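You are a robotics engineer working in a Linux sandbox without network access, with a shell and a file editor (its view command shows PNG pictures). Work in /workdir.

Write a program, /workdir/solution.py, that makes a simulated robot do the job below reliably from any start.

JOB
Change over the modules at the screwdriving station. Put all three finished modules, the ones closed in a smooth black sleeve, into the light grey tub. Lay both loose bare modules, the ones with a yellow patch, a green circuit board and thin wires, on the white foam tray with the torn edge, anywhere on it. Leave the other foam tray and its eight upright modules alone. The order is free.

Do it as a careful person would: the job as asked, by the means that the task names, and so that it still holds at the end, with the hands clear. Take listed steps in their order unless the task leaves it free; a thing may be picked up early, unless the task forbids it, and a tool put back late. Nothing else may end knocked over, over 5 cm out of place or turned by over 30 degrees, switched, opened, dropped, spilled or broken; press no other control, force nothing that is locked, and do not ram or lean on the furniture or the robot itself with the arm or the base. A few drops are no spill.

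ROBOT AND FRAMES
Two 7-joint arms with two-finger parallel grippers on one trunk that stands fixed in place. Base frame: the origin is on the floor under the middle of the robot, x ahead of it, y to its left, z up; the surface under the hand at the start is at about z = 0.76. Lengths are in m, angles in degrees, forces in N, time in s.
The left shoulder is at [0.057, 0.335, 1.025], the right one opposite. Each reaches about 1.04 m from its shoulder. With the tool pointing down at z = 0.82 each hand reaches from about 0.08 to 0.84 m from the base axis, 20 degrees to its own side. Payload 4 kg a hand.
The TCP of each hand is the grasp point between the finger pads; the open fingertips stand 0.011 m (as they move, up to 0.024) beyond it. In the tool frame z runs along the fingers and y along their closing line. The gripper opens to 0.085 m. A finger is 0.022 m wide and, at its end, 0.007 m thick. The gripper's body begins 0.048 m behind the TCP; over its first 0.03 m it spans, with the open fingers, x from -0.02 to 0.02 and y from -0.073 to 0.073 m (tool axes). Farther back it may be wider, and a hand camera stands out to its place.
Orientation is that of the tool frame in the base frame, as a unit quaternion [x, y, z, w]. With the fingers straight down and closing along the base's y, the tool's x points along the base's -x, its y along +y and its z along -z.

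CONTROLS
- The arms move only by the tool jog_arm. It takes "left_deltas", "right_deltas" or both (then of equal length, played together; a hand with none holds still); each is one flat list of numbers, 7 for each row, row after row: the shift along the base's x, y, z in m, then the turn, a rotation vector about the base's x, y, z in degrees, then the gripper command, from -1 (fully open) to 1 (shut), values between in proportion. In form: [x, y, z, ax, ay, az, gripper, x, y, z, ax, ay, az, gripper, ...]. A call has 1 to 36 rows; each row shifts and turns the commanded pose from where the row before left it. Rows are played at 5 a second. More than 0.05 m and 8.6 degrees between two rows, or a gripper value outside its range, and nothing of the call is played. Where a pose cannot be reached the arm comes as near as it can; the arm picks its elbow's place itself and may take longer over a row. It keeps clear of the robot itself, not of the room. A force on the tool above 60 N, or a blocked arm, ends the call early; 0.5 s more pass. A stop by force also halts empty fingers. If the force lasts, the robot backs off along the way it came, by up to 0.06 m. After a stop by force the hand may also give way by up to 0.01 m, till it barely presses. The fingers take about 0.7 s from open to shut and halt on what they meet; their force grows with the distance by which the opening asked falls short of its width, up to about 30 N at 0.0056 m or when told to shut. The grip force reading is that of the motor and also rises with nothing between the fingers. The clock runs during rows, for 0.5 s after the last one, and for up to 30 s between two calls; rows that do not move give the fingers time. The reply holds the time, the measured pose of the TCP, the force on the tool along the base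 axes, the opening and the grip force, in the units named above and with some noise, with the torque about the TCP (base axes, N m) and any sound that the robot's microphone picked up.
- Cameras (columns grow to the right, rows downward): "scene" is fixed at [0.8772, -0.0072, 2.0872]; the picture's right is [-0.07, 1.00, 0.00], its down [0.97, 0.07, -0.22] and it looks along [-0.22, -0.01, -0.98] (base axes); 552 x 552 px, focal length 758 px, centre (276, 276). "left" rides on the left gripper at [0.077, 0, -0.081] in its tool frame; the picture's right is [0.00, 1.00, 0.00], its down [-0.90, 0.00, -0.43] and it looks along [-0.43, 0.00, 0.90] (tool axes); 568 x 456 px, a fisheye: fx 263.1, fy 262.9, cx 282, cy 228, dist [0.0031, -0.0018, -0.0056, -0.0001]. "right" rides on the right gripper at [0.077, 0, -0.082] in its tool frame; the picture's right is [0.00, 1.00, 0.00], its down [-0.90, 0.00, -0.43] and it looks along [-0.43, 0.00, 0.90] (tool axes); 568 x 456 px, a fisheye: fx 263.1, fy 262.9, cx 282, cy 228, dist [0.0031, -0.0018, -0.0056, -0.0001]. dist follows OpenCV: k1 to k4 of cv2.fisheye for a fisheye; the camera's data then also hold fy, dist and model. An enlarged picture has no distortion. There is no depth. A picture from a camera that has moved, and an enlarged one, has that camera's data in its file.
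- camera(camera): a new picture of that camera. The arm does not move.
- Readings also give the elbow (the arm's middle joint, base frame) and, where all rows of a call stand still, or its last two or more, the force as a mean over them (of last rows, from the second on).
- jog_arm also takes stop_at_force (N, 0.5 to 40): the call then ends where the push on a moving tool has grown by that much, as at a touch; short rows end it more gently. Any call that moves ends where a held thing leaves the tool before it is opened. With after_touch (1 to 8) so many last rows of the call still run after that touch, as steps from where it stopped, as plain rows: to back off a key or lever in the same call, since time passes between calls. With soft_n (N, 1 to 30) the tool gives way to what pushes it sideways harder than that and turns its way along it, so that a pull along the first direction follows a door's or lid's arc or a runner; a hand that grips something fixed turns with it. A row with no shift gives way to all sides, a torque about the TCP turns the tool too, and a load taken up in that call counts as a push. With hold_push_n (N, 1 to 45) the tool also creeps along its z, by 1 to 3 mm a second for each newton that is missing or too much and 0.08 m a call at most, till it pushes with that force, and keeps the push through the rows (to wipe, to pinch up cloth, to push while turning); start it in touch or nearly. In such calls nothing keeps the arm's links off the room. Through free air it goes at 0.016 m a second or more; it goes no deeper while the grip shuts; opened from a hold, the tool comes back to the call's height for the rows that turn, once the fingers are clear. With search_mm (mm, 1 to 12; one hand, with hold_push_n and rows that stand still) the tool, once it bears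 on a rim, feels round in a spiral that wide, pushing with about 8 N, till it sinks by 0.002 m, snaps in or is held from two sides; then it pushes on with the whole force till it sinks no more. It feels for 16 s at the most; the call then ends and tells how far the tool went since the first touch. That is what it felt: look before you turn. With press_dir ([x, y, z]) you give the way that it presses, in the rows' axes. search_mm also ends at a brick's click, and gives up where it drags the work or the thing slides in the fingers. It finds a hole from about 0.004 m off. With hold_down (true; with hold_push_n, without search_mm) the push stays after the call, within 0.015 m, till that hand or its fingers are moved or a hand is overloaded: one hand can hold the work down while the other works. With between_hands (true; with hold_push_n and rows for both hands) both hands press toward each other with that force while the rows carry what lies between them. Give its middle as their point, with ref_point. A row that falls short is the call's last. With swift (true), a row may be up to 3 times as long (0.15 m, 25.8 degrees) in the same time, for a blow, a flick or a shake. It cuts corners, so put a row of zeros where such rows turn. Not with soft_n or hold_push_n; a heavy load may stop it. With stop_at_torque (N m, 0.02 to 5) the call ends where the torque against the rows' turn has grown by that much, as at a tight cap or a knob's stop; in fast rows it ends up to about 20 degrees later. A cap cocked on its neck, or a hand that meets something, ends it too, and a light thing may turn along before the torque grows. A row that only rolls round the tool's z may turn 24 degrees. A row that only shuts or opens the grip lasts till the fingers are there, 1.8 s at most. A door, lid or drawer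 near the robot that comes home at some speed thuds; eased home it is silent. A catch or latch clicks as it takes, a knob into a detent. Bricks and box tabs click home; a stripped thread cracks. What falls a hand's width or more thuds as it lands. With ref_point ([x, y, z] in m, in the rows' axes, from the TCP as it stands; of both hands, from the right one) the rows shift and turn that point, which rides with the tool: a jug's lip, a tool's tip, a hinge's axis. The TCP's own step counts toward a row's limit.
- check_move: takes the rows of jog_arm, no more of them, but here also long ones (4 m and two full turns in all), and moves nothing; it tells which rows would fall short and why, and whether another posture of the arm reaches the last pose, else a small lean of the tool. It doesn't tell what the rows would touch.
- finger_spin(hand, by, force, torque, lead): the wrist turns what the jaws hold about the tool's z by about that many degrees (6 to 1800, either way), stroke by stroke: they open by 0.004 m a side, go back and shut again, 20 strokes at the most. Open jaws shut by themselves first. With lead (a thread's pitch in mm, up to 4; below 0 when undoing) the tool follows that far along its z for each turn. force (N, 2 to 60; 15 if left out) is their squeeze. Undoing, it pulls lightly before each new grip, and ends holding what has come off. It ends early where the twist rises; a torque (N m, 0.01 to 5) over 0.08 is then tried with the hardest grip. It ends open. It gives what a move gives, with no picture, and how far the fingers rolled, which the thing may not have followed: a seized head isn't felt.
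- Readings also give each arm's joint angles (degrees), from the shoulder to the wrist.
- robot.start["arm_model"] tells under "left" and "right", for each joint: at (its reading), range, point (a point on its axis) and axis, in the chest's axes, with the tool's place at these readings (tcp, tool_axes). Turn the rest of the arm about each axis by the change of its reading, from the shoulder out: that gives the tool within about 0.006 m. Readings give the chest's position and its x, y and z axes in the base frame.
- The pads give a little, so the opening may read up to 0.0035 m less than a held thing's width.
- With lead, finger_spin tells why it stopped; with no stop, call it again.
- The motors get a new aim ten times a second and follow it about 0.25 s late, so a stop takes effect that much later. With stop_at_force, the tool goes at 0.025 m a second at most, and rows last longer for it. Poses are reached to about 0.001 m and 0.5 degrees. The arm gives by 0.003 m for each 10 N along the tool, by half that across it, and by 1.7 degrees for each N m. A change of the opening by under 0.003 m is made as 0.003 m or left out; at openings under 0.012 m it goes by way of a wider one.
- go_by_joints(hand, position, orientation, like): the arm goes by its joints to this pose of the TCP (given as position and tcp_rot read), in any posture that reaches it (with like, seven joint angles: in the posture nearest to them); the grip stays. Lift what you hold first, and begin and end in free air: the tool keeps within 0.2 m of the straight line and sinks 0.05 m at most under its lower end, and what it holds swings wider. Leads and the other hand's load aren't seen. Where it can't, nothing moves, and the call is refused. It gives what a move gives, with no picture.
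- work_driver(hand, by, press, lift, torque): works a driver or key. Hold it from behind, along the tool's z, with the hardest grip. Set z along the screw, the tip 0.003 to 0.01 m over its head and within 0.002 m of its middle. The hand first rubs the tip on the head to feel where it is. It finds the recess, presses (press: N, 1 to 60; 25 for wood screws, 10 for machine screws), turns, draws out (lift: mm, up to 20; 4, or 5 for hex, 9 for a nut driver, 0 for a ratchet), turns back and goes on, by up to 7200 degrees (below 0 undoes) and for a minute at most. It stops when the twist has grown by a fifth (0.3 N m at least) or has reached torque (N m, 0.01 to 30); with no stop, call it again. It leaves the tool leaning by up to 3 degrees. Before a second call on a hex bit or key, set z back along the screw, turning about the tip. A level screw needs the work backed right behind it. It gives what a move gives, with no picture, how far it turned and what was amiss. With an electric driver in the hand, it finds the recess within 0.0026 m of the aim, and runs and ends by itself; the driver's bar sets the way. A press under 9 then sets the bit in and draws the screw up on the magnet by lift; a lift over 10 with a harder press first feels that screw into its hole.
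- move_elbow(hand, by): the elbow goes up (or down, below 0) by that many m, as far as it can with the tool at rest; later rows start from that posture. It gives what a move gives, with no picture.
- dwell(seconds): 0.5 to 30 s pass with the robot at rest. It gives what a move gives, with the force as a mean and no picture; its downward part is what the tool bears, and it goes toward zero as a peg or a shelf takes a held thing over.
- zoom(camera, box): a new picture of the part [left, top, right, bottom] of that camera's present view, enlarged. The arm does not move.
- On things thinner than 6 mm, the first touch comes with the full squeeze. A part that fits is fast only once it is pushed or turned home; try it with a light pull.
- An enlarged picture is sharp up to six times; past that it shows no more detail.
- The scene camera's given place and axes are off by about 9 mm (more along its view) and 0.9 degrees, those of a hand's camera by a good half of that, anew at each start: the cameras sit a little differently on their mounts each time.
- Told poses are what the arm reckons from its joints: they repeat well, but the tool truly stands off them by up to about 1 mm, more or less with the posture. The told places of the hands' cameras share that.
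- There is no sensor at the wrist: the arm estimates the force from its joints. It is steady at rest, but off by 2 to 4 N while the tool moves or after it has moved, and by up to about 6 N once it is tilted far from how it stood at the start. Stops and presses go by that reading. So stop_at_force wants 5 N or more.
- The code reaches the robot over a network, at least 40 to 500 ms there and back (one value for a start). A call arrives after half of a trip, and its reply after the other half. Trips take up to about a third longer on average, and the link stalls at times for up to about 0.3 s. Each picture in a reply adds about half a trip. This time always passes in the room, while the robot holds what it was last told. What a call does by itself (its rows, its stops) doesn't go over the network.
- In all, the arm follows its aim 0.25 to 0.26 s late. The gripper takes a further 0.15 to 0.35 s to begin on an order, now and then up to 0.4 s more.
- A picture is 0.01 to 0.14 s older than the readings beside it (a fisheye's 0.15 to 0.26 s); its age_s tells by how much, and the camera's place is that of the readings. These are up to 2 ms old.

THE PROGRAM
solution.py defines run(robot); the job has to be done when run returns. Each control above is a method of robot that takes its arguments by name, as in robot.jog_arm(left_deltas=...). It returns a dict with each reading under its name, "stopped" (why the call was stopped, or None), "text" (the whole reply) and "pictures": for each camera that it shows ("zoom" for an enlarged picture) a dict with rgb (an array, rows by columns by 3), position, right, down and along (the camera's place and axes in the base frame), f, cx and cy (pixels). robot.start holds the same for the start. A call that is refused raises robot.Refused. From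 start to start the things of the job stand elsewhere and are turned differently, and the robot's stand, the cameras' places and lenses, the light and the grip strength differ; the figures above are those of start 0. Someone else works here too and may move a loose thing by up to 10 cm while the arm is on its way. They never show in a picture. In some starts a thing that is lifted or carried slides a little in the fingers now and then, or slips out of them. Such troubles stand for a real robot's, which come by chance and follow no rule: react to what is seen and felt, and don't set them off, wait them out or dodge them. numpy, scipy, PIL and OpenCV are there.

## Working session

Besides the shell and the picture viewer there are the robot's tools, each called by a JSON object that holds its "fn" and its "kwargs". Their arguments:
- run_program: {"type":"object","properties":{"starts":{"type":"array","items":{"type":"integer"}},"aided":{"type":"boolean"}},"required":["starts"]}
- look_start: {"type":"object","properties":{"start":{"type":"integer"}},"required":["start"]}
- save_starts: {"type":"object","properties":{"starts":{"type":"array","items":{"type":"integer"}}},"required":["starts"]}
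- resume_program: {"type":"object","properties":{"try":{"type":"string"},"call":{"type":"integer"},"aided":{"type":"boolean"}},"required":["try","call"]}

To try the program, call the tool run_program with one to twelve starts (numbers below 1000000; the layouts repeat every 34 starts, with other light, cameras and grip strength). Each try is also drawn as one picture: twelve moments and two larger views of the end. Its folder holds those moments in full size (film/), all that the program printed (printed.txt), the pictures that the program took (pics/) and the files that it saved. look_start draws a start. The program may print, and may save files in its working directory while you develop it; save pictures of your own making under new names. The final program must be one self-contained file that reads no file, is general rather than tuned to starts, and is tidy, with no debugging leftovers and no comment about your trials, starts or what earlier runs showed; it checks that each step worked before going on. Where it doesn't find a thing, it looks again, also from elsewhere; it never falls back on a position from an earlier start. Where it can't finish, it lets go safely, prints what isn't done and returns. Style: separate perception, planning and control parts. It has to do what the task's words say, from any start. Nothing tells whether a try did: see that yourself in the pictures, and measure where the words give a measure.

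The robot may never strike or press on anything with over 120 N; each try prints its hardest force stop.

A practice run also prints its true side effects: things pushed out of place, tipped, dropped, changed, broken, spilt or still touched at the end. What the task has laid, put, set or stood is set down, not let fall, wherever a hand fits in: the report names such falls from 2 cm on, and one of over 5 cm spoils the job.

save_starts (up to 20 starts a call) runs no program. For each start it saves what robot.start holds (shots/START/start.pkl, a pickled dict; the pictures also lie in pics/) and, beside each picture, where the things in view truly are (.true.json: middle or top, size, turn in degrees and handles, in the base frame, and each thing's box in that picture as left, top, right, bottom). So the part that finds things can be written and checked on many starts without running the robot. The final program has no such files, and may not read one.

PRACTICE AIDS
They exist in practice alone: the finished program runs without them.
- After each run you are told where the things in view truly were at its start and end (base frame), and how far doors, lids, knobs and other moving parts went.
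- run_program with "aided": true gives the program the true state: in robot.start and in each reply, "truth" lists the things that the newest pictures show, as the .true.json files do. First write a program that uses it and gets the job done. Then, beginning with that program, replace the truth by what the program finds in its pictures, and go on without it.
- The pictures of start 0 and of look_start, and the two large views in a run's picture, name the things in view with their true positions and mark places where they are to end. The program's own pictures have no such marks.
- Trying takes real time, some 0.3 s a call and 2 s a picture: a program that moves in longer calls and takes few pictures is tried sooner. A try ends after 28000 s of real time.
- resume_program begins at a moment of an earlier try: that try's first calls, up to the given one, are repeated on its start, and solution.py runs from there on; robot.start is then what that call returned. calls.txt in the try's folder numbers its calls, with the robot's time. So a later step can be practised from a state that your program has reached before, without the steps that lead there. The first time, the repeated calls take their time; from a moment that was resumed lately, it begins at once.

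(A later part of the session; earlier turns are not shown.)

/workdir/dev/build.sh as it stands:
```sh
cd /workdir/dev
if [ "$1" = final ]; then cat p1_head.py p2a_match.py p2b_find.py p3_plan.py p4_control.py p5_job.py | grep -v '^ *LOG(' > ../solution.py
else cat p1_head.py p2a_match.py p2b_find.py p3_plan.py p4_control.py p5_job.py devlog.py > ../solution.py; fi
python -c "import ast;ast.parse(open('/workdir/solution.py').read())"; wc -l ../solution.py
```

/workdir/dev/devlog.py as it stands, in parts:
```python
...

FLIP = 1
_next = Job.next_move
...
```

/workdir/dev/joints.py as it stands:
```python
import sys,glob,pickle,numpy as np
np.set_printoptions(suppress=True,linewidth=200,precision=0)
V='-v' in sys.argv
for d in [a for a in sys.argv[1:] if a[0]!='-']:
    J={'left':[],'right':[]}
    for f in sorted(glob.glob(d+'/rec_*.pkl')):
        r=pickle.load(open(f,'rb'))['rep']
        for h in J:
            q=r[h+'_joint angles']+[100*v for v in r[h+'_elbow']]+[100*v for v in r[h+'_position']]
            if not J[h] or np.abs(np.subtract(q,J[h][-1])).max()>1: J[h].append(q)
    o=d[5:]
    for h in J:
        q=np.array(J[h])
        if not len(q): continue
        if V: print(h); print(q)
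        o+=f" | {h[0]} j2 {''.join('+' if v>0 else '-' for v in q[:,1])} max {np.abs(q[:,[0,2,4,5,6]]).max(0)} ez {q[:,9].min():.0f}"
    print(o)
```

```bash
cd /workdir && python dev/joints.py runs/024_*; for d in runs/024_*; do echo "== $d"; grep -h '^FLIP\|^move\|^REGROUP\|^PICK\|left the tool\|^search\|^lumps \[(' $d/log.txt | sed 's/stopped: stopped in row//; s/; the commanded.*one//; s/,z0.7[0-9]*//; s/the held thing left the tool/SLIP/;s/ t [0-9.]*$//;s/^move //;s/heading /h/;s/lean /l/' | cut -c1-100 | tr '\n' '|'; echo; done
```

```text
024_start52 | l j2 ++++++++++ max [52. 28. 17. 81. 90.] ez 121 | r j2 +++++++++++++++++++++++ max [47. 52. 44. 82. 91.] ez 122
024_start53 | l j2 +++++++++++++ max [48. 36. 30. 81. 98.] ez 122 | r j2 +++++++++++++++++++++++ max [56. 69. 47. 83. 85.] ez 109
024_start69 | l j2 ++++++++ max [82. 52. 45. 81. 75.] ez 128 | r j2 -++++++++++++++++++++ max [141. 136.  45.  83.  90.] ez 115
024_start70 | l j2 +++++++ max [48. 11. 24. 81. 52.] ez 133 | r j2 +++++++++++++++ max [46. 37. 37. 81. 70.] ez 123
024_start76 | l j2 +++++ max [57. 55. 34. 85. 87.] ez 137 | r j2 ++++++++++++++++++++ max [63. 40. 32. 81. 98.] ez 122
024_start80 | l j2 +++++++ max [46. 42. 16. 81. 58.] ez 129 | r j2 ++++++++++++++++++++++++++ max [76. 46. 44. 82. 82.] ez 127
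== runs/024_start52
FLIPPING bare(0.6268,-0.1171,-136.0,L0.50)|sleeved(0.7102,-0.1840,125.6,L0.73) left l27 h-54 layout 0.3|    6 (left hand): SLIP|sleeved(0.7203,-0.1250,139.0,L0.71) left l24 h-41 layout 0.2|sleeved(0.8926,-0.2075,-93.8,L0.65) right l33 h-4 layout 1.5|sleeved(0.8247,-0.2476,-93.6,L0.68) right l30 h-4 layout 1.7|    7 (right hand): SLIP|sleeved(0.7883,-0.1893,-86.0,L0.45) right l30 h4 layout 1.5|bare(0.6240,-0.1225,120.4,L0.45)^ right l24 h-60 turning 2.6|bare(0.5526,-0.1096,62.2,L0.49) right l24 h62 tray 0.3|bare(0.5366,-0.0423,-169.5,L0.43) right l24 h10 tray 0.1|
== runs/024_start53
FLIPPING bare(0.6956,0.1032,-82.7,L0.40)|sleeved(0.6233,-0.1236,-63.4,L0.73) left l24 h-63 layout 0.3|sleeved(0.8795,-0.1831,-95.4,L0.41) right l36 h-5 layout 1.6|sleeved(0.8114,-0.2206,-94.9,L0.49) right l30 h-5 layout 1.6|bare(0.5985,-0.0184,57.2,L0.40)^ left l24 h-123 turning 3.7|bare(0.5417,0.0616,114.2,L0.42)^ left l24 h-66 turning 2.7|bare(0.4880,0.0760,109.1,L0.44)^ left l24 h-71 turning 2.8|bare(0.5315,-0.0542,-20.7,L0.52) right l24 h-21 tray 0.6|bare(0.5457,0.0487,-55.2,L0.47) right l24 h125 tray 1.3|    13 (right hand): SLIP|bare(0.6205,-0.0391,-71.2,L0.50) right l24 h109 tray 1.1|
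== runs/024_start69
REGROUP right [47.2, 30.0, 9.7, 83.0, 19.6, 45.5, -51.0]|FLIPPING bare(0.4667,0.0260,100.9,L0.44)|sleeved(0.6422,-0.0953,-47.7,L0.68) left l24 h-48 layout 0.2|sleeved(0.8415,-0.2126,-94.5,L0.48) right l30 h-4 layout 1.4|sleeved(0.7733,-0.2512,-94.3,L0.57) right l30 h-4 layout 2.0|bare(0.5473,-0.1600,28.7,L0.40)^ right l24 h29 turning 3.9|bare(0.5156,-0.0556,-1.6,L0.51) right l24 h-2 tray 0.3|bare(0.6255,-0.1001,-58.0,L0.44) right l18 h-58 tray 1.2|
== runs/024_start70
FLIPPING bare(0.6172,0.0511,-176.1,L0.36)|sleeved(0.4976,-0.0637,153.9,L0.71) left l24 h-26 layout 0.2|sleeved(0.8371,-0.0892,88.1,L0.28) right l36 h-2 layout 1.7|sleeved(0.7723,-0.1306,88.2,L0.41) right l30 h-2 layout 2.5|bare(0.6179,0.1115,-174.0,L0.38) right l24 h6 tray 0.3|bare(0.4912,0.0814,76.0,L0.43) right l24 h76 tray 0.3|
== runs/024_start76
FLIPPING bare(0.4476,0.1838,-160.5,L0.48)|    16 (left hand): SLIP|sleeved(0.6349,-0.0183,-116.7,L0.76) right l33 h63 layout 1.0|sleeved(0.8305,-0.0685,-87.0,L0.53) right l30 h3 layout 1.5|sleeved(0.7679,-0.1161,-86.4,L0.66) right l30 h4 layout 2.1|bare(0.5953,0.1174,41.7,L0.52) right l24 h42 tray 0.1|PICK FAILED 0.0001|bare(0.5850,0.2068,25.2,L0.49) right l24 h25 tray 0.2|bare(0.4777,0.0943,130.0,L0.47) right l18 h130 tray 1.3|
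== runs/024_start80
FLIPPING bare(0.5833,-0.0318,-138.5,L0.40)|sleeved(0.4895,-0.1747,-169.3,L0.74) right l24 h11 layout 0.4|    14 (right hand): SLIP|sleeved(0.6613,0.0234,178.6,L0.64) left l24 h-1 layout 0.3|sleeved(0.8180,-0.2003,-94.1,L0.50) right l30 h-4 layout 1.4|sleeved(0.7501,-0.2395,-93.9,L0.55) right l30 h-4 layout 1.7|bare(0.5435,-0.0772,89.6,L0.44)^ left l24 h-90 turning 2.4|    13 (left hand): SLIP|bare(0.4594,-0.0376,148.1,L0.45)^ right l24 h-32 turning 1.8|bare(0.5212,-0.0602,58.9,L0.48) right l24 h59 tray 0.2|bare(0.6218,-0.1480,157.5,L0.49) right l24 h-23 tray 0.4|
```

```bash
cd /workdir && grep -v '^found\|^lumps' runs/024_start53/log.txt | grep -v '^  \[[0-9]*\] scene' | sed -n '/turning 3.7/,/tray 0.6/p' | sed 's/sleeved([^)]*), //g; s/tub([^)]*),\? \?//g; s/tray([^)]*),\? \?//g; s/the force on the tool changed.*got//' | cut -c1-200; echo; grep -v '^lumps' runs/024_start70/log.txt | grep -v '^  \[[0-9]*\] scene' | sed -n '/FLIPPING/,/^move/p' | sed 's/sleeved([^)]*), //g; s/tub([^)]*),\? \?//g; s/tray([^)]*),\? \?//g' | cut -c1-200 | head -6
```

```text
move bare(0.5985,-0.0184,57.2,z0.760,L0.40)^ left lean 24 heading -123 turning 3.7 t 399.6
  [45] left TRUTH [bare(0.5961,-0.0174,58.0,z0.760,L180.00), bare(0.5295,-0.0531,-21.0,z0.760,L0.00)]
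grip 0.0352 0.0354
  [46] left TRUTH [bare(0.5069,0.1156,122.0,z0.805,L179.00), bare(0.5295,-0.0531,-21.0,z0.760,L0.00)]
held bare(0.5047,0.1139,121.8,z0.805,L0.31)
spot turning bare(0.5369,0.0622,120.0,z0.760,L0.00) 2.4764 slid 0.0
   stopped: stopped in row 9 (left hand):  t 458.7
   stopped: stopped in row 2 (left hand):  t 459.9
touch 0.0167 True
survey [bare(0.5315,-0.0542,-20.8,z0.760,L0.51), bare(0.5417,0.0616,114.2,z0.760,L0.42)^] 
move bare(0.5417,0.0616,114.2,z0.760,L0.42)^ left lean 24 heading -66 turning 2.7 t 466.6
  [52] left TRUTH [bare(0.4843,0.0789,111.0,z0.760,L180.00), bare(0.5295,-0.0531,-21.0,z0.760,L0.00)]
survey [bare(0.5315,-0.0542,-20.7,z0.760,L0.52), bare(0.4880,0.0760,109.1,z0.760,L0.44)^] 
move bare(0.4880,0.0760,109.1,z0.760,L0.44)^ left lean 24 heading -71 turning 2.8 t 506.7
  [58] left TRUTH [bare(0.4843,0.0789,111.0,z0.760,L180.00), bare(0.5295,-0.0531,-21.0,z0.760,L0.00)]
grip 0.0352 0.0354
  [59] left TRUTH [bare(0.5069,0.1146,122.0,z0.806,L179.00), bare(0.5295,-0.0531,-21.0,z0.760,L0.00)]
held bare(0.5045,0.1128,121.6,z0.806,L0.31)
spot turning bare(0.5369,0.0623,120.0,z0.760,L0.00) 2.4763 slid 0.0
   stopped: stopped in row 17 (left hand):  t 563.9
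touch 0.0004 True
grip 0.0352 0.0354
   stopped: stopped in row 10 (left hand):  t 584.2
   stopped: stopped in row 2 (left hand):  t 585.4
grip 0.034 0.0354
   stopped: stopped in row 7 (left hand):  t 608.2
   stopped: stopped in row 3 (left hand):  t 609.4
survey [bare(0.5315,-0.0542,-20.7,z0.760,L0.52), bare(0.5458,0.0488,-55.5,z0.760,L0.47)] 
move bare(0.5315,-0.0542,-20.7,z0.760,L0.52) right lean 24 heading -21 tray 0.6 t 617.1

FLIPPING bare(0.6172,0.0511,-176.1,z0.760,L0.36)
  [10] left TRUTH [bare(0.4864,0.0790,77.0,z0.760,L0.00), bare(0.6149,0.1103,-174.0,z0.760,L0.00)]
found []
found [sleeved(0.4976,-0.0637,154.0,z0.760,L0.71)]
found [bare(0.4912,0.0814,76.0,z0.760,L0.43), bare(0.4912,0.0814,75.9,z0.760,L0.43), bare(0.6179,0.1115,-174.1,z0.760,L0.38)]
found [sleeved(0.8371,-0.0892,88.0,z0.774,L0.28)]
```

```bash
cd /workdir && sed -i 's/^FLIP = 1/FLIP = 0/' dev/devlog.py && bash dev/build.sh
```

```text
1416 ../solution.py
```

{"fn": "run_program", "kwargs": {"starts": [44,68,71,72,73,74,75,77,79,81,82,85], "aided": true}}

```text
start 44: the program ran to its end; ended at 349 s after 121 calls; force stops 0; side effects: none; picture: runs/025_start44/film.png
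truly, at the start (base frame, m): finished module middle [0.85, -0.174, 0.783], turned -93.0 degrees; pass tub middle [0.834, 0.088, 0.777], turned -93.0 degrees; finished module middle [0.917, -0.134, 0.783], turned -93.0 degrees; sleeved module middle [0.712, -0.073, 0.769], turned -17.0 degrees; electronics module middle [0.567, 0.114, 0.769], turned -37.0 degrees; torn foam tray top [0.866, -0.141, 0.774], turned -97.0 degrees; electronics module middle [0.579, -0.038, 0.769], turned -50.0 degrees; screwdriver direction switch middle [0.608, -0.388, 0.8], slid to -0.004 (shut -0.004, open 0.004); screwdriver trigger middle [0.659, -0.355, 0.803], turned to -0.0 degrees (shut 0.0, open 3.0); auto-feed screwdriver middle [0.703, -0.306, 0.782], turned -143.0 degrees; tape strip middle [0.774, 0.018, 0.76], turned -94.0 degrees; clear screw tube middle [0.72, -0.353, 0.823]
truly, at the end (base frame, m): finished module middle [0.814, 0.067, 0.773], turned -89.0 degrees; pass tub middle [0.834, 0.089, 0.777], turned -93.0 degrees; finished module middle [0.854, 0.065, 0.773], turned -92.0 degrees; sleeved module middle [0.84, 0.127, 0.773], turned -6.0 degrees; electronics module middle [0.859, -0.171, 0.783], turned -6.0 degrees; torn foam tray top [0.866, -0.141, 0.774], turned -97.0 degrees; electronics module middle [0.868, -0.11, 0.783], turned -6.0 degrees; screwdriver direction switch middle [0.608, -0.388, 0.8], slid to -0.004 (shut -0.004, open 0.004); screwdriver trigger middle [0.659, -0.355, 0.803], turned to -0.0 degrees (shut 0.0, open 3.0); auto-feed screwdriver middle [0.703, -0.306, 0.782], turned -143.0 degrees; clear screw tube middle [0.72, -0.353, 0.823]
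truly, parts that move: screwdriver direction switch slides from -4 (shut) to 4 (open) mm: -4 at the start, -4 to -4 on the way, -4 at the end; screwdriver trigger turns from 0 (shut) to 3 (open) degrees: -0 at the start, -0 to -0 on the way, -0 at the end; separator door turns from 0 (shut) to 110 (open) degrees: 0 at the start, 0 to 0 on the way, 0 at the end; manual feed button slides from 0 (shut) to 2 (open) mm: -0 at the start, -0 to -0 on the way, -0 at the end; change bit button slides from 0 (shut) to 2 (open) mm: -0 at the start, -0 to -0 on the way, -0 at the end
Done: three modules in the tub, two on the tray.
cpu 140

start 68: the program ran to its end; ended at 765 s after 260 calls; force stops 0; side effects: none; picture: runs/025_start68/film.png
truly, at the start (base frame, m): finished module middle [0.859, -0.157, 0.783], turned -87.0 degrees; pass tub middle [0.816, 0.102, 0.777], turned -87.0 degrees; finished module middle [0.921, -0.11, 0.783], turned -87.0 degrees; sleeved module middle [0.638, -0.035, 0.769], turned 132.0 degrees; electronics module middle [0.629, 0.18, 0.769], turned 104.0 degrees; torn foam tray top [0.871, -0.122, 0.774], turned -91.0 degrees; electronics module middle [0.549, 0.035, 0.769], turned -154.0 degrees; screwdriver direction switch middle [0.64, -0.394, 0.8], slid to -0.004 (shut -0.004, open 0.004); screwdriver trigger middle [0.688, -0.356, 0.803], turned to -0.0 degrees (shut 0.0, open 3.0); clear screw tube middle [0.749, -0.348, 0.823]; auto-feed screwdriver middle [0.726, -0.303, 0.782], turned -137.0 degrees; separator door middle [0.863, -0.323, 0.974], turned to 0.0 degrees (shut 0.0, open 110.0); feeder power switch middle [0.835, -0.463, 1.075], turned to 24.0 degrees (shut -24.0, open 24.0)
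truly, at the end (base frame, m): finished module middle [0.834, 0.081, 0.773], turned -86.0 degrees; pass tub middle [0.815, 0.105, 0.777], turned -88.0 degrees; finished module middle [0.797, 0.085, 0.773], turned -88.0 degrees; sleeved module middle [0.812, 0.141, 0.773], turned 179.0 degrees; electronics module middle [0.868, -0.091, 0.781], turned -1.0 degrees; torn foam tray top [0.871, -0.122, 0.774], turned -91.0 degrees; electronics module middle [0.869, -0.153, 0.783], turned 180.0 degrees; screwdriver direction switch middle [0.64, -0.394, 0.8], slid to -0.004 (shut -0.004, open 0.004); screwdriver trigger middle [0.688, -0.356, 0.803], turned to -0.0 degrees (shut 0.0, open 3.0); auto-feed screwdriver middle [0.726, -0.303, 0.782], turned -137.0 degrees
truly, parts that move: screwdriver direction switch slides from -4 (shut) to 4 (open) mm: -4 at the start, -4 to -4 on the way, -4 at the end; screwdriver trigger turns from 0 (shut) to 3 (open) degrees: -0 at the start, -0 to -0 on the way, -0 at the end; separator door turns from 0 (shut) to 110 (open) degrees: 0 at the start, 0 to 0 on the way, 0 at the end; feeder power switch turns from -24 (shut) to 24 (open) degrees: 24 at the start, 24 to 24 on the way, 24 at the end; manual feed button slides from 0 (shut) to 2 (open) mm: -0 at the start, -0 to -0 on the way, -0 at the end; change bit button slides from 0 (shut) to 2 (open) mm: -0 at the start, -0 to -0 on the way, -0 at the end
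Done: three modules in the tub, two on the tray.
cpu 325

start 71: the program ran to its end; ended at 494 s after 161 calls; force stops 0; side effects: none; picture: runs/025_start71/film.png
truly, at the start (base frame, m): finished module middle [0.844, -0.214, 0.783], turned -91.0 degrees; pass tub middle [0.819, 0.048, 0.777], turned -91.0 degrees; finished module middle [0.909, -0.171, 0.783], turned -91.0 degrees; sleeved module middle [0.644, -0.136, 0.769], turned -57.0 degrees; electronics module middle [0.646, 0.071, 0.769], turned -157.0 degrees; torn foam tray top [0.859, -0.18, 0.774], turned -95.0 degrees; electronics module middle [0.612, -0.04, 0.769], turned -96.0 degrees; screwdriver direction switch middle [0.609, -0.435, 0.8], slid to -0.004 (shut -0.004, open 0.004); screwdriver trigger middle [0.659, -0.4, 0.803], turned to -0.0 degrees (shut 0.0, open 3.0); clear screw tube middle [0.72, -0.397, 0.823]; auto-feed screwdriver middle [0.701, -0.35, 0.782], turned -141.0 degrees; vibration dial middle [0.826, -0.447, 1.068], turned to -0.0 degrees (shut -110.0, open 110.0); separator door middle [0.836, -0.38, 0.974], turned to 0.0 degrees (shut 0.0, open 110.0); tape strip middle [0.761, -0.024, 0.76], turned -92.0 degrees
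truly, at the end (base frame, m): finished module middle [0.798, 0.027, 0.773], turned -92.0 degrees; pass tub middle [0.819, 0.05, 0.777], turned -92.0 degrees; finished module middle [0.838, 0.026, 0.773], turned -92.0 degrees; sleeved module middle [0.825, 0.086, 0.773], turned -7.0 degrees; electronics module middle [0.857, -0.209, 0.783], turned 174.0 degrees; torn foam tray top [0.859, -0.179, 0.774], turned -95.0 degrees; electronics module middle [0.843, -0.147, 0.782], turned 176.0 degrees; auto-feed screwdriver middle [0.701, -0.35, 0.782], turned -141.0 degrees; clear screw tube middle [0.72, -0.397, 0.823]
truly, parts that move: screwdriver direction switch slides from -4 (shut) to 4 (open) mm: -4 at the start, -4 to -4 on the way, -4 at the end; screwdriver trigger turns from 0 (shut) to 3 (open) degrees: -0 at the start, -0 to -0 on the way, -0 at the end; vibration dial turns from -110 (shut) to 110 (open) degrees: -0 at the start, -0 to -0 on the way, -0 at the end; separator door turns from 0 (shut) to 110 (open) degrees: 0 at the start, 0 to 0 on the way, 0 at the end; manual feed button slides from 0 (shut) to 2 (open) mm: -0 at the start, -0 to -0 on the way, -0 at the end; change bit button slides from 0 (shut) to 2 (open) mm: -0 at the start, -0 to -0 on the way, -0 at the end
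The sleeved module slipped out of the left hand; looking for it.
The bare module slipped out of the right hand; looking for it.
Done: three modules in the tub, two on the tray.
cpu 218

start 72: the program ran to its end; ended at 377 s after 124 calls; force stops 0; side effects: none; picture: runs/025_start72/film.png
truly, at the start (base frame, m): finished module middle [0.814, -0.198, 0.783], turned -90.0 degrees; pass tub middle [0.784, 0.063, 0.777], turned -90.0 degrees; finished module middle [0.878, -0.154, 0.783], turned -90.0 degrees; sleeved module middle [0.666, -0.109, 0.769], turned 148.0 degrees; electronics module middle [0.503, 0.039, 0.769], turned 114.0 degrees; torn foam tray top [0.828, -0.164, 0.774], turned -94.0 degrees; electronics module middle [0.561, -0.101, 0.769], turned -165.0 degrees; screwdriver trigger middle [0.633, -0.389, 0.803], turned to -0.0 degrees (shut 0.0, open 3.0); screwdriver direction switch middle [0.583, -0.425, 0.8], slid to -0.004 (shut -0.004, open 0.004); clear screw tube middle [0.694, -0.384, 0.823]; auto-feed screwdriver middle [0.674, -0.337, 0.782], turned -140.0 degrees; separator door middle [0.809, -0.365, 0.974], turned to 0.0 degrees (shut 0.0, open 110.0); vibration dial middle [0.801, -0.432, 1.068], turned to -0.0 degrees (shut -110.0, open 110.0); tape strip middle [0.727, -0.01, 0.76], turned -91.0 degrees; counter reset button middle [0.843, -0.49, 1.062], slid to -0.0 (shut 0.0, open 0.002); screwdriver hose bundle middle [0.71, -0.5, 0.767]
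truly, at the end (base frame, m): finished module middle [0.765, 0.04, 0.773], turned -88.0 degrees; pass tub middle [0.783, 0.064, 0.777], turned -91.0 degrees; finished module middle [0.804, 0.042, 0.773], turned -90.0 degrees; sleeved module middle [0.783, 0.101, 0.773], turned 175.0 degrees; electronics module middle [0.826, -0.134, 0.781], turned -3.0 degrees; torn foam tray top [0.827, -0.164, 0.774], turned -93.0 degrees; electronics module middle [0.825, -0.195, 0.783], turned 177.0 degrees; screwdriver direction switch middle [0.583, -0.425, 0.8], slid to -0.004 (shut -0.004, open 0.004); screwdriver trigger middle [0.633, -0.389, 0.803], turned to -0.0 degrees (shut 0.0, open 3.0); auto-feed screwdriver middle [0.674, -0.337, 0.782], turned -140.0 degrees; clear screw tube middle [0.694, -0.384, 0.823]
truly, parts that move: screwdriver trigger turns from 0 (shut) to 3 (open) degrees: -0 at the start, -0 to -0 on the way, -0 at the end; screwdriver direction switch slides from -4 (shut) to 4 (open) mm: -4 at the start, -4 to -4 on the way, -4 at the end; separator door turns from 0 (shut) to 110 (open) degrees: 0 at the start, 0 to 0 on the way, 0 at the end; vibration dial turns from -110 (shut) to 110 (open) degrees: -0 at the start, -0 to -0 on the way, -0 at the end; counter reset button slides from 0 (shut) to 2 (open) mm: -0 at the start, -0 to -0 on the way, -0 at the end; manual feed button slides from 0 (shut) to 2 (open) mm: -0 at the start, -0 to -0 on the way, -0 at the end; change bit button slides from 0 (shut) to 2 (open) mm: -0 at the start, -0 to -0 on the way, -0 at the end
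Done: three modules in the tub, two on the tray.
cpu 143

start 73: the program ran to its end; ended at 356 s after 125 calls; force stops 0; side effects: none; picture: runs/025_start73/film.png
truly, at the start (base frame, m): finished module middle [0.82, -0.284, 0.783], turned -95.0 degrees; pass tub middle [0.812, -0.022, 0.777], turned -95.0 degrees; finished module middle [0.888, -0.246, 0.783], turned -95.0 degrees; sleeved module middle [0.712, -0.172, 0.769], turned -7.0 degrees; electronics module middle [0.713, 0.128, 0.769], turned -2.0 degrees; torn foam tray top [0.837, -0.252, 0.774], turned -99.0 degrees; electronics module middle [0.719, -0.022, 0.769], turned 89.0 degrees; screwdriver direction switch middle [0.571, -0.49, 0.8], slid to -0.004 (shut -0.004, open 0.004); screwdriver trigger middle [0.623, -0.458, 0.803], turned to -0.0 degrees (shut 0.0, open 3.0); clear screw tube middle [0.684, -0.459, 0.823]; auto-feed screwdriver middle [0.668, -0.411, 0.782], turned -145.0 degrees; separator door middle [0.801, -0.45, 0.974], turned to 0.0 degrees (shut 0.0, open 110.0); screwdriver hose bundle middle [0.69, -0.576, 0.767]; counter reset button middle [0.823, -0.577, 1.062], slid to -0.0 (shut 0.0, open 0.002); torn foam tray middle [0.831, -0.252, 0.767], turned -99.0 degrees; tape strip middle [0.75, -0.089, 0.76], turned -96.0 degrees
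truly, at the end (base frame, m): finished module middle [0.793, -0.04, 0.773], turned -96.0 degrees; pass tub middle [0.812, -0.02, 0.777], turned -96.0 degrees; finished module middle [0.83, -0.044, 0.773], turned -96.0 degrees; sleeved module middle [0.818, 0.017, 0.773], turned -8.0 degrees; electronics module middle [0.838, -0.222, 0.781], turned -9.0 degrees; torn foam tray top [0.837, -0.252, 0.774], turned -98.0 degrees; electronics module middle [0.83, -0.282, 0.783], turned -8.0 degrees; screwdriver direction switch middle [0.571, -0.49, 0.8], slid to -0.004 (shut -0.004, open 0.004); screwdriver trigger middle [0.623, -0.458, 0.803], turned to -0.0 degrees (shut 0.0, open 3.0); auto-feed screwdriver middle [0.668, -0.411, 0.782], turned -145.0 degrees; clear screw tube middle [0.684, -0.459, 0.823]
truly, parts that move: screwdriver direction switch slides from -4 (shut) to 4 (open) mm: -4 at the start, -4 to -4 on the way, -4 at the end; screwdriver trigger turns from 0 (shut) to 3 (open) degrees: -0 at the start, -0 to -0 on the way, -0 at the end; separator door turns from 0 (shut) to 110 (open) degrees: 0 at the start, 0 to 0 on the way, 0 at the end; counter reset button slides from 0 (shut) to 2 (open) mm: -0 at the start, -0 to -0 on the way, -0 at the end; manual feed button slides from 0 (shut) to 2 (open) mm: -0 at the start, -0 to -0 on the way, -0 at the end; change bit button slides from 0 (shut) to 2 (open) mm: -0 at the start, -0 to -0 on the way, -0 at the end
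Done: three modules in the tub, two on the tray.
cpu 153

start 74: the program ran to its end; ended at 424 s after 135 calls; force stops 0; side effects: none; picture: runs/025_start74/film.png
truly, at the start (base frame, m): finished module middle [0.802, -0.197, 0.783], turned -91.0 degrees; pass tub middle [0.777, 0.064, 0.777], turned -91.0 degrees; finished module middle [0.867, -0.154, 0.783], turned -91.0 degrees; sleeved module middle [0.616, -0.079, 0.769], turned -66.0 degrees; electronics module middle [0.593, 0.177, 0.769], turned 97.0 degrees; torn foam tray top [0.817, -0.163, 0.774], turned -95.0 degrees; electronics module middle [0.523, -0.026, 0.769], turned -113.0 degrees; screwdriver direction switch middle [0.567, -0.419, 0.8], slid to -0.004 (shut -0.004, open 0.004); screwdriver trigger middle [0.617, -0.384, 0.803], turned to -0.0 degrees (shut 0.0, open 3.0); clear screw tube middle [0.678, -0.38, 0.823]; auto-feed screwdriver middle [0.659, -0.333, 0.782], turned -141.0 degrees; separator door middle [0.794, -0.364, 0.974], turned to 0.0 degrees (shut 0.0, open 110.0); vibration dial middle [0.784, -0.431, 1.068], turned to -0.0 degrees (shut -110.0, open 110.0); screwdriver hose bundle middle [0.691, -0.496, 0.767]; torn foam tray middle [0.811, -0.164, 0.767], turned -95.0 degrees; tape strip middle [0.719, -0.007, 0.76], turned -92.0 degrees
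truly, at the end (base frame, m): finished module middle [0.757, 0.044, 0.773], turned -92.0 degrees; pass tub middle [0.777, 0.067, 0.777], turned -92.0 degrees; finished module middle [0.796, 0.044, 0.773], turned -92.0 degrees; sleeved module middle [0.781, 0.103, 0.773], turned -4.0 degrees; electronics module middle [0.816, -0.132, 0.781], turned -6.0 degrees; torn foam tray top [0.817, -0.163, 0.774], turned -95.0 degrees; electronics module middle [0.814, -0.195, 0.783], turned 176.0 degrees; screwdriver direction switch middle [0.567, -0.419, 0.8], slid to -0.004 (shut -0.004, open 0.004); screwdriver trigger middle [0.617, -0.384, 0.803], turned to -0.0 degrees (shut 0.0, open 3.0); auto-feed screwdriver middle [0.659, -0.333, 0.782], turned -141.0 degrees; clear screw tube middle [0.678, -0.38, 0.823]
truly, parts that move: screwdriver direction switch slides from -4 (shut) to 4 (open) mm: -4 at the start, -4 to -4 on the way, -4 at the end; screwdriver trigger turns from 0 (shut) to 3 (open) degrees: -0 at the start, -0 to -0 on the way, -0 at the end; separator door turns from 0 (shut) to 110 (open) degrees: 0 at the start, 0 to 0 on the way, 0 at the end; vibration dial turns from -110 (shut) to 110 (open) degrees: -0 at the start, -0 to -0 on the way, -0 at the end; manual feed button slides from 0 (shut) to 2 (open) mm: -0 at the start, -0 to -0 on the way, -0 at the end; change bit button slides from 0 (shut) to 2 (open) mm: -0 at the start, -0 to -0 on the way, -0 at the end
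Done: three modules in the tub, two on the tray.
cpu 163

start 75: the program ran to its end; ended at 355 s after 118 calls; force stops 0; side effects: none; picture: runs/025_start75/film.png
truly, at the start (base frame, m): finished module middle [0.804, -0.208, 0.783], turned -92.0 degrees; pass tub middle [0.781, 0.054, 0.777], turned -92.0 degrees; finished module middle [0.87, -0.166, 0.783], turned -92.0 degrees; sleeved module middle [0.495, -0.121, 0.769], turned -97.0 degrees; electronics module middle [0.671, 0.185, 0.769], turned 45.0 degrees; torn foam tray top [0.819, -0.174, 0.774], turned -95.0 degrees; electronics module middle [0.552, -0.037, 0.769], turned 87.0 degrees; screwdriver trigger middle [0.618, -0.393, 0.803], turned to -0.0 degrees (shut 0.0, open 3.0); screwdriver direction switch middle [0.568, -0.428, 0.8], slid to -0.004 (shut -0.004, open 0.004); clear screw tube middle [0.679, -0.39, 0.823]; auto-feed screwdriver middle [0.66, -0.343, 0.782], turned -142.0 degrees; separator door middle [0.795, -0.374, 0.974], turned to 0.0 degrees (shut 0.0, open 110.0); vibration dial middle [0.785, -0.442, 1.068], turned to -0.0 degrees (shut -110.0, open 110.0); tape strip middle [0.723, -0.017, 0.76], turned -92.0 degrees; screwdriver hose bundle middle [0.692, -0.507, 0.767]; torn foam tray middle [0.813, -0.175, 0.767], turned -95.0 degrees
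truly, at the end (base frame, m): finished module middle [0.762, 0.034, 0.773], turned -91.0 degrees; pass tub middle [0.781, 0.057, 0.777], turned -92.0 degrees; finished module middle [0.802, 0.033, 0.773], turned -92.0 degrees; sleeved module middle [0.786, 0.092, 0.773], turned -4.0 degrees; electronics module middle [0.819, -0.144, 0.781], turned -6.0 degrees; torn foam tray top [0.819, -0.174, 0.774], turned -95.0 degrees; electronics module middle [0.814, -0.205, 0.783], turned -5.0 degrees; screwdriver direction switch middle [0.568, -0.428, 0.8], slid to -0.004 (shut -0.004, open 0.004); screwdriver trigger middle [0.618, -0.393, 0.803], turned to -0.0 degrees (shut 0.0, open 3.0); auto-feed screwdriver middle [0.66, -0.343, 0.782], turned -142.0 degrees; clear screw tube middle [0.679, -0.39, 0.823]
truly, parts that move: screwdriver trigger turns from 0 (shut) to 3 (open) degrees: -0 at the start, -0 to -0 on the way, -0 at the end; screwdriver direction switch slides from -4 (shut) to 4 (open) mm: -4 at the start, -4 to -4 on the way, -4 at the end; separator door turns from 0 (shut) to 110 (open) degrees: 0 at the start, 0 to 0 on the way, 0 at the end; vibration dial turns from -110 (shut) to 110 (open) degrees: -0 at the start, -0 to -0 on the way, -0 at the end; manual feed button slides from 0 (shut) to 2 (open) mm: -0 at the start, -0 to -0 on the way, -0 at the end; change bit button slides from 0 (shut) to 2 (open) mm: -0 at the start, -0 to -0 on the way, -0 at the end
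Done: three modules in the tub, two on the tray.
cpu 146

start 77: the program ran to its end; ended at 346 s after 121 calls; force stops 0; side effects: none; picture: runs/025_start77/film.png
truly, at the start (base frame, m): finished module middle [0.831, -0.161, 0.783], turned -91.0 degrees; pass tub middle [0.807, 0.1, 0.777], turned -91.0 degrees; finished module middle [0.897, -0.118, 0.783], turned -91.0 degrees; sleeved module middle [0.611, -0.112, 0.769], turned 92.0 degrees; electronics module middle [0.679, 0.164, 0.769], turned 62.0 degrees; torn foam tray top [0.846, -0.128, 0.774], turned -95.0 degrees; electronics module middle [0.715, -0.052, 0.769], turned 41.0 degrees; screwdriver direction switch middle [0.596, -0.382, 0.8], slid to -0.004 (shut -0.004, open 0.004); screwdriver trigger middle [0.646, -0.347, 0.803], turned to -0.0 degrees (shut 0.0, open 3.0); clear screw tube middle [0.707, -0.344, 0.823]; auto-feed screwdriver middle [0.688, -0.297, 0.782], turned -141.0 degrees; separator door middle [0.823, -0.328, 0.974], turned to 0.0 degrees (shut 0.0, open 110.0); vibration dial middle [0.813, -0.395, 1.068], turned to -0.0 degrees (shut -110.0, open 110.0); feeder power switch middle [0.785, -0.465, 1.075], turned to 24.0 degrees (shut -24.0, open 24.0); screwdriver hose bundle middle [0.72, -0.46, 0.767]
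truly, at the end (base frame, m): finished module middle [0.787, 0.077, 0.773], turned -91.0 degrees; pass tub middle [0.807, 0.101, 0.777], turned -92.0 degrees; finished module middle [0.827, 0.076, 0.773], turned -92.0 degrees; sleeved module middle [0.804, 0.14, 0.773], turned 176.0 degrees; electronics module middle [0.839, -0.158, 0.783], turned -5.0 degrees; torn foam tray top [0.846, -0.128, 0.774], turned -95.0 degrees; electronics module middle [0.847, -0.096, 0.781], turned -4.0 degrees; screwdriver direction switch middle [0.596, -0.382, 0.8], slid to -0.004 (shut -0.004, open 0.004); screwdriver trigger middle [0.646, -0.347, 0.803], turned to -0.0 degrees (shut 0.0, open 3.0); auto-feed screwdriver middle [0.688, -0.297, 0.782], turned -141.0 degrees; clear screw tube middle [0.707, -0.344, 0.823]
truly, parts that move: screwdriver direction switch slides from -4 (shut) to 4 (open) mm: -4 at the start, -4 to -4 on the way, -4 at the end; screwdriver trigger turns from 0 (shut) to 3 (open) degrees: -0 at the start, -0 to -0 on the way, -0 at the end; separator door turns from 0 (shut) to 110 (open) degrees: 0 at the start, 0 to 0 on the way, 0 at the end; vibration dial turns from -110 (shut) to 110 (open) degrees: -0 at the start, -0 to -0 on the way, -0 at the end; feeder power switch turns from -24 (shut) to 24 (open) degrees: 24 at the start, 24 to 24 on the way, 24 at the end; manual feed button slides from 0 (shut) to 2 (open) mm: -0 at the start, -0 to -0 on the way, -0 at the end; change bit button slides from 0 (shut) to 2 (open) mm: -0 at the start, -0 to -0 on the way, -0 at the end
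Done: three modules in the tub, two on the tray.
cpu 144

start 79: the program ran to its end; ended at 403 s after 131 calls; force stops 0; side effects: none; picture: runs/025_start79/film.png
truly, at the start (base frame, m): finished module middle [0.823, -0.301, 0.783], turned -97.0 degrees; pass tub middle [0.824, -0.038, 0.777], turned -97.0 degrees; finished module middle [0.893, -0.265, 0.783], turned -97.0 degrees; sleeved module middle [0.556, -0.176, 0.769], turned -92.0 degrees; electronics module middle [0.729, 0.081, 0.769], turned -90.0 degrees; torn foam tray top [0.841, -0.269, 0.774], turned -100.0 degrees; electronics module middle [0.748, -0.137, 0.769], turned 10.0 degrees; screwdriver trigger middle [0.621, -0.468, 0.803], turned to -0.0 degrees (shut 0.0, open 3.0); screwdriver direction switch middle [0.568, -0.498, 0.8], slid to -0.004 (shut -0.004, open 0.004); clear screw tube middle [0.682, -0.471, 0.823]; auto-feed screwdriver middle [0.668, -0.422, 0.782], turned -147.0 degrees; separator door middle [0.799, -0.466, 0.974], turned to 0.0 degrees (shut 0.0, open 110.0); screwdriver hose bundle middle [0.684, -0.588, 0.767]; counter reset button middle [0.817, -0.594, 1.062], slid to -0.0 (shut 0.0, open 0.002); tape strip middle [0.76, -0.104, 0.76], turned -97.0 degrees; torn foam tray middle [0.835, -0.269, 0.767], turned -100.0 degrees
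truly, at the end (base frame, m): finished module middle [0.843, -0.062, 0.773], turned -96.0 degrees; pass tub middle [0.824, -0.037, 0.777], turned -97.0 degrees; finished module middle [0.805, -0.058, 0.773], turned -97.0 degrees; sleeved module middle [0.835, 0.0, 0.773], turned -10.0 degrees; electronics module middle [0.837, -0.299, 0.783], turned 169.0 degrees; torn foam tray top [0.841, -0.269, 0.774], turned -100.0 degrees; electronics module middle [0.845, -0.237, 0.783], turned -10.0 degrees; screwdriver direction switch middle [0.568, -0.498, 0.8], slid to -0.004 (shut -0.004, open 0.004); screwdriver trigger middle [0.621, -0.468, 0.803], turned to -0.0 degrees (shut 0.0, open 3.0); auto-feed screwdriver middle [0.668, -0.422, 0.782], turned -147.0 degrees; clear screw tube middle [0.682, -0.471, 0.823]
truly, parts that move: screwdriver trigger turns from 0 (shut) to 3 (open) degrees: -0 at the start, -0 to -0 on the way, -0 at the end; screwdriver direction switch slides from -4 (shut) to 4 (open) mm: -4 at the start, -4 to -4 on the way, -4 at the end; separator door turns from 0 (shut) to 110 (open) degrees: 0 at the start, 0 to 0 on the way, 0 at the end; counter reset button slides from 0 (shut) to 2 (open) mm: -0 at the start, -0 to -0 on the way, -0 at the end; manual feed button slides from 0 (shut) to 2 (open) mm: -0 at the start, -0 to -0 on the way, -0 at the end; change bit button slides from 0 (shut) to 2 (open) mm: -0 at the start, -0 to -0 on the way, -0 at the end
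Done: three modules in the tub, two on the tray.
cpu 177

start 81: the program ran to its end; ended at 413 s after 134 calls; force stops 0; side effects: none; picture: runs/025_start81/film.png
truly, at the start (base frame, m): finished module middle [0.743, -0.256, 0.783], turned -96.0 degrees; pass tub middle [0.738, 0.007, 0.777], turned -96.0 degrees; finished module middle [0.811, -0.218, 0.783], turned -96.0 degrees; sleeved module middle [0.625, -0.203, 0.769], turned 166.0 degrees; electronics module middle [0.514, 0.121, 0.769], turned -178.0 degrees; torn foam tray top [0.76, -0.223, 0.774], turned -99.0 degrees; electronics module middle [0.512, -0.111, 0.769], turned 101.0 degrees; screwdriver trigger middle [0.544, -0.428, 0.803], turned to -0.0 degrees (shut 0.0, open 3.0); screwdriver direction switch middle [0.491, -0.459, 0.8], slid to -0.004 (shut -0.004, open 0.004); separator door middle [0.722, -0.421, 0.974], turned to 0.0 degrees (shut 0.0, open 110.0); clear screw tube middle [0.605, -0.429, 0.823]; auto-feed screwdriver middle [0.59, -0.381, 0.782], turned -146.0 degrees; tape strip middle [0.675, -0.06, 0.76], turned -96.0 degrees; counter reset button middle [0.743, -0.549, 1.062], slid to -0.0 (shut 0.0, open 0.002); screwdriver hose bundle middle [0.609, -0.546, 0.767]; screw feeder middle [0.807, -0.543, 0.91], turned -179.0 degrees
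truly, at the end (base frame, m): finished module middle [0.717, -0.013, 0.773], turned -96.0 degrees; pass tub middle [0.737, 0.008, 0.777], turned -96.0 degrees; finished module middle [0.756, -0.017, 0.773], turned -95.0 degrees; sleeved module middle [0.74, 0.046, 0.773], turned 170.0 degrees; electronics module middle [0.755, -0.254, 0.783], turned 172.0 degrees; torn foam tray top [0.76, -0.223, 0.774], turned -99.0 degrees; electronics module middle [0.764, -0.192, 0.781], turned -9.0 degrees; screwdriver direction switch middle [0.491, -0.459, 0.8], slid to -0.004 (shut -0.004, open 0.004); screwdriver trigger middle [0.544, -0.428, 0.803], turned to -0.0 degrees (shut 0.0, open 3.0); auto-feed screwdriver middle [0.59, -0.381, 0.782], turned -146.0 degrees; clear screw tube middle [0.605, -0.429, 0.823]; screwdriver hose bundle middle [0.609, -0.546, 0.767]
truly, parts that move: screwdriver trigger turns from 0 (shut) to 3 (open) degrees: -0 at the start, -0 to -0 on the way, -0 at the end; screwdriver direction switch slides from -4 (shut) to 4 (open) mm: -4 at the start, -4 to -4 on the way, -4 at the end; separator door turns from 0 (shut) to 110 (open) degrees: 0 at the start, 0 to 0 on the way, 0 at the end; counter reset button slides from 0 (shut) to 2 (open) mm: -0 at the start, -0 to -0 on the way, -0 at the end; manual feed button slides from 0 (shut) to 2 (open) mm: -0 at the start, -0 to -0 on the way, -0 at the end; change bit button slides from 0 (shut) to 2 (open) mm: -0 at the start, -0 to -0 on the way, -0 at the end
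Done: three modules in the tub, two on the tray.
cpu 175

start 82: the program ran to its end; ended at 359 s after 122 calls; force stops 0; side effects: none; picture: runs/025_start82/film.png
truly, at the start (base frame, m): finished module middle [0.842, -0.184, 0.783], turned -89.0 degrees; pass tub middle [0.807, 0.076, 0.777], turned -89.0 degrees; finished module middle [0.906, -0.139, 0.783], turned -89.0 degrees; sleeved module middle [0.535, -0.102, 0.769], turned 179.0 degrees; electronics module middle [0.493, -0.033, 0.769], turned 173.0 degrees; torn foam tray top [0.855, -0.15, 0.774], turned -92.0 degrees; electronics module middle [0.616, -0.044, 0.769], turned 107.0 degrees; screwdriver direction switch middle [0.616, -0.415, 0.8], slid to -0.004 (shut -0.004, open 0.004); screwdriver trigger middle [0.665, -0.378, 0.803], turned to -0.0 degrees (shut 0.0, open 3.0); clear screw tube middle [0.726, -0.372, 0.823]; auto-feed screwdriver middle [0.705, -0.326, 0.782], turned -139.0 degrees; separator door middle [0.841, -0.351, 0.974], turned to 0.0 degrees (shut 0.0, open 110.0); screwdriver hose bundle middle [0.743, -0.488, 0.767]; tape strip middle [0.752, 0.002, 0.76], turned -90.0 degrees
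truly, at the end (base frame, m): finished module middle [0.789, 0.055, 0.773], turned -90.0 degrees; pass tub middle [0.807, 0.079, 0.777], turned -90.0 degrees; finished module middle [0.828, 0.056, 0.773], turned -90.0 degrees; sleeved module middle [0.806, 0.115, 0.773], turned 177.0 degrees; electronics module middle [0.854, -0.182, 0.783], turned 179.0 degrees; torn foam tray top [0.856, -0.15, 0.774], turned -92.0 degrees; electronics module middle [0.855, -0.119, 0.781], turned -2.0 degrees; screwdriver direction switch middle [0.616, -0.415, 0.8], slid to -0.004 (shut -0.004, open 0.004); screwdriver trigger middle [0.665, -0.378, 0.803], turned to -0.0 degrees (shut 0.0, open 3.0); auto-feed screwdriver middle [0.705, -0.326, 0.782], turned -139.0 degrees; clear screw tube middle [0.726, -0.372, 0.823]
truly, parts that move: screwdriver direction switch slides from -4 (shut) to 4 (open) mm: -4 at the start, -4 to -4 on the way, -4 at the end; screwdriver trigger turns from 0 (shut) to 3 (open) degrees: -0 at the start, -0 to -0 on the way, -0 at the end; separator door turns from 0 (shut) to 110 (open) degrees: 0 at the start, 0 to 0 on the way, 0 at the end; manual feed button slides from 0 (shut) to 2 (open) mm: -0 at the start, -0 to -0 on the way, -0 at the end; change bit button slides from 0 (shut) to 2 (open) mm: -0 at the start, -0 to -0 on the way, -0 at the end
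Done: three modules in the tub, two on the tray.
cpu 144

start 85: the program ran to its end; ended at 390 s after 138 calls; force stops 0; side effects: none; picture: runs/025_start85/film.png
truly, at the start (base frame, m): finished module middle [0.771, -0.156, 0.783], turned -93.0 degrees; pass tub middle [0.753, 0.106, 0.777], turned -93.0 degrees; finished module middle [0.837, -0.115, 0.783], turned -93.0 degrees; sleeved module middle [0.638, -0.058, 0.769], turned 31.0 degrees; electronics module middle [0.595, 0.068, 0.769], turned 160.0 degrees; torn foam tray top [0.786, -0.123, 0.774], turned -96.0 degrees; electronics module middle [0.428, 0.027, 0.769], turned 145.0 degrees; screwdriver direction switch middle [0.53, -0.371, 0.8], slid to -0.004 (shut -0.004, open 0.004); screwdriver trigger middle [0.581, -0.337, 0.803], turned to -0.0 degrees (shut 0.0, open 3.0); vibration dial middle [0.747, -0.389, 1.068], turned to -0.0 degrees (shut -110.0, open 110.0); clear screw tube middle [0.642, -0.336, 0.823]; separator door middle [0.758, -0.322, 0.974], turned to 0.0 degrees (shut 0.0, open 110.0); feeder power switch middle [0.717, -0.458, 1.075], turned to 24.0 degrees (shut -24.0, open 24.0); auto-feed screwdriver middle [0.624, -0.288, 0.782], turned -143.0 degrees; screwdriver hose bundle middle [0.652, -0.452, 0.767]; tape strip middle [0.693, 0.036, 0.76], turned -93.0 degrees
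truly, at the end (base frame, m): finished module middle [0.735, 0.086, 0.773], turned -92.0 degrees; pass tub middle [0.753, 0.108, 0.777], turned -93.0 degrees; finished module middle [0.773, 0.084, 0.773], turned -93.0 degrees; sleeved module middle [0.759, 0.145, 0.773], turned -6.0 degrees; electronics module middle [0.789, -0.092, 0.783], turned 174.0 degrees; torn foam tray top [0.786, -0.123, 0.774], turned -96.0 degrees; electronics module middle [0.783, -0.153, 0.783], turned 174.0 degrees; screwdriver direction switch middle [0.53, -0.371, 0.8], slid to -0.004 (shut -0.004, open 0.004); screwdriver trigger middle [0.581, -0.337, 0.803], turned to -0.0 degrees (shut 0.0, open 3.0); auto-feed screwdriver middle [0.624, -0.288, 0.782], turned -143.0 degrees; clear screw tube middle [0.642, -0.336, 0.823]; screwdriver hose bundle middle [0.652, -0.452, 0.767]
truly, parts that move: screwdriver direction switch slides from -4 (shut) to 4 (open) mm: -4 at the start, -4 to -4 on the way, -4 at the end; screwdriver trigger turns from 0 (shut) to 3 (open) degrees: -0 at the start, -0 to -0 on the way, -0 at the end; vibration dial turns from -110 (shut) to 110 (open) degrees: -0 at the start, -0 to -0 on the way, -0 at the end; separator door turns from 0 (shut) to 110 (open) degrees: 0 at the start, 0 to 0 on the way, 0 at the end; feeder power switch turns from -24 (shut) to 24 (open) degrees: 24 at the start, 24 to 24 on the way, 24 at the end; manual feed button slides from 0 (shut) to 2 (open) mm: -0 at the start, -0 to -0 on the way, -0 at the end; change bit button slides from 0 (shut) to 2 (open) mm: -0 at the start, -0 to -0 on the way, -0 at the end
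The sleeved module slipped out of the left hand; looking for it.
Done: three modules in the tub, two on the tray.
cpu 165
```

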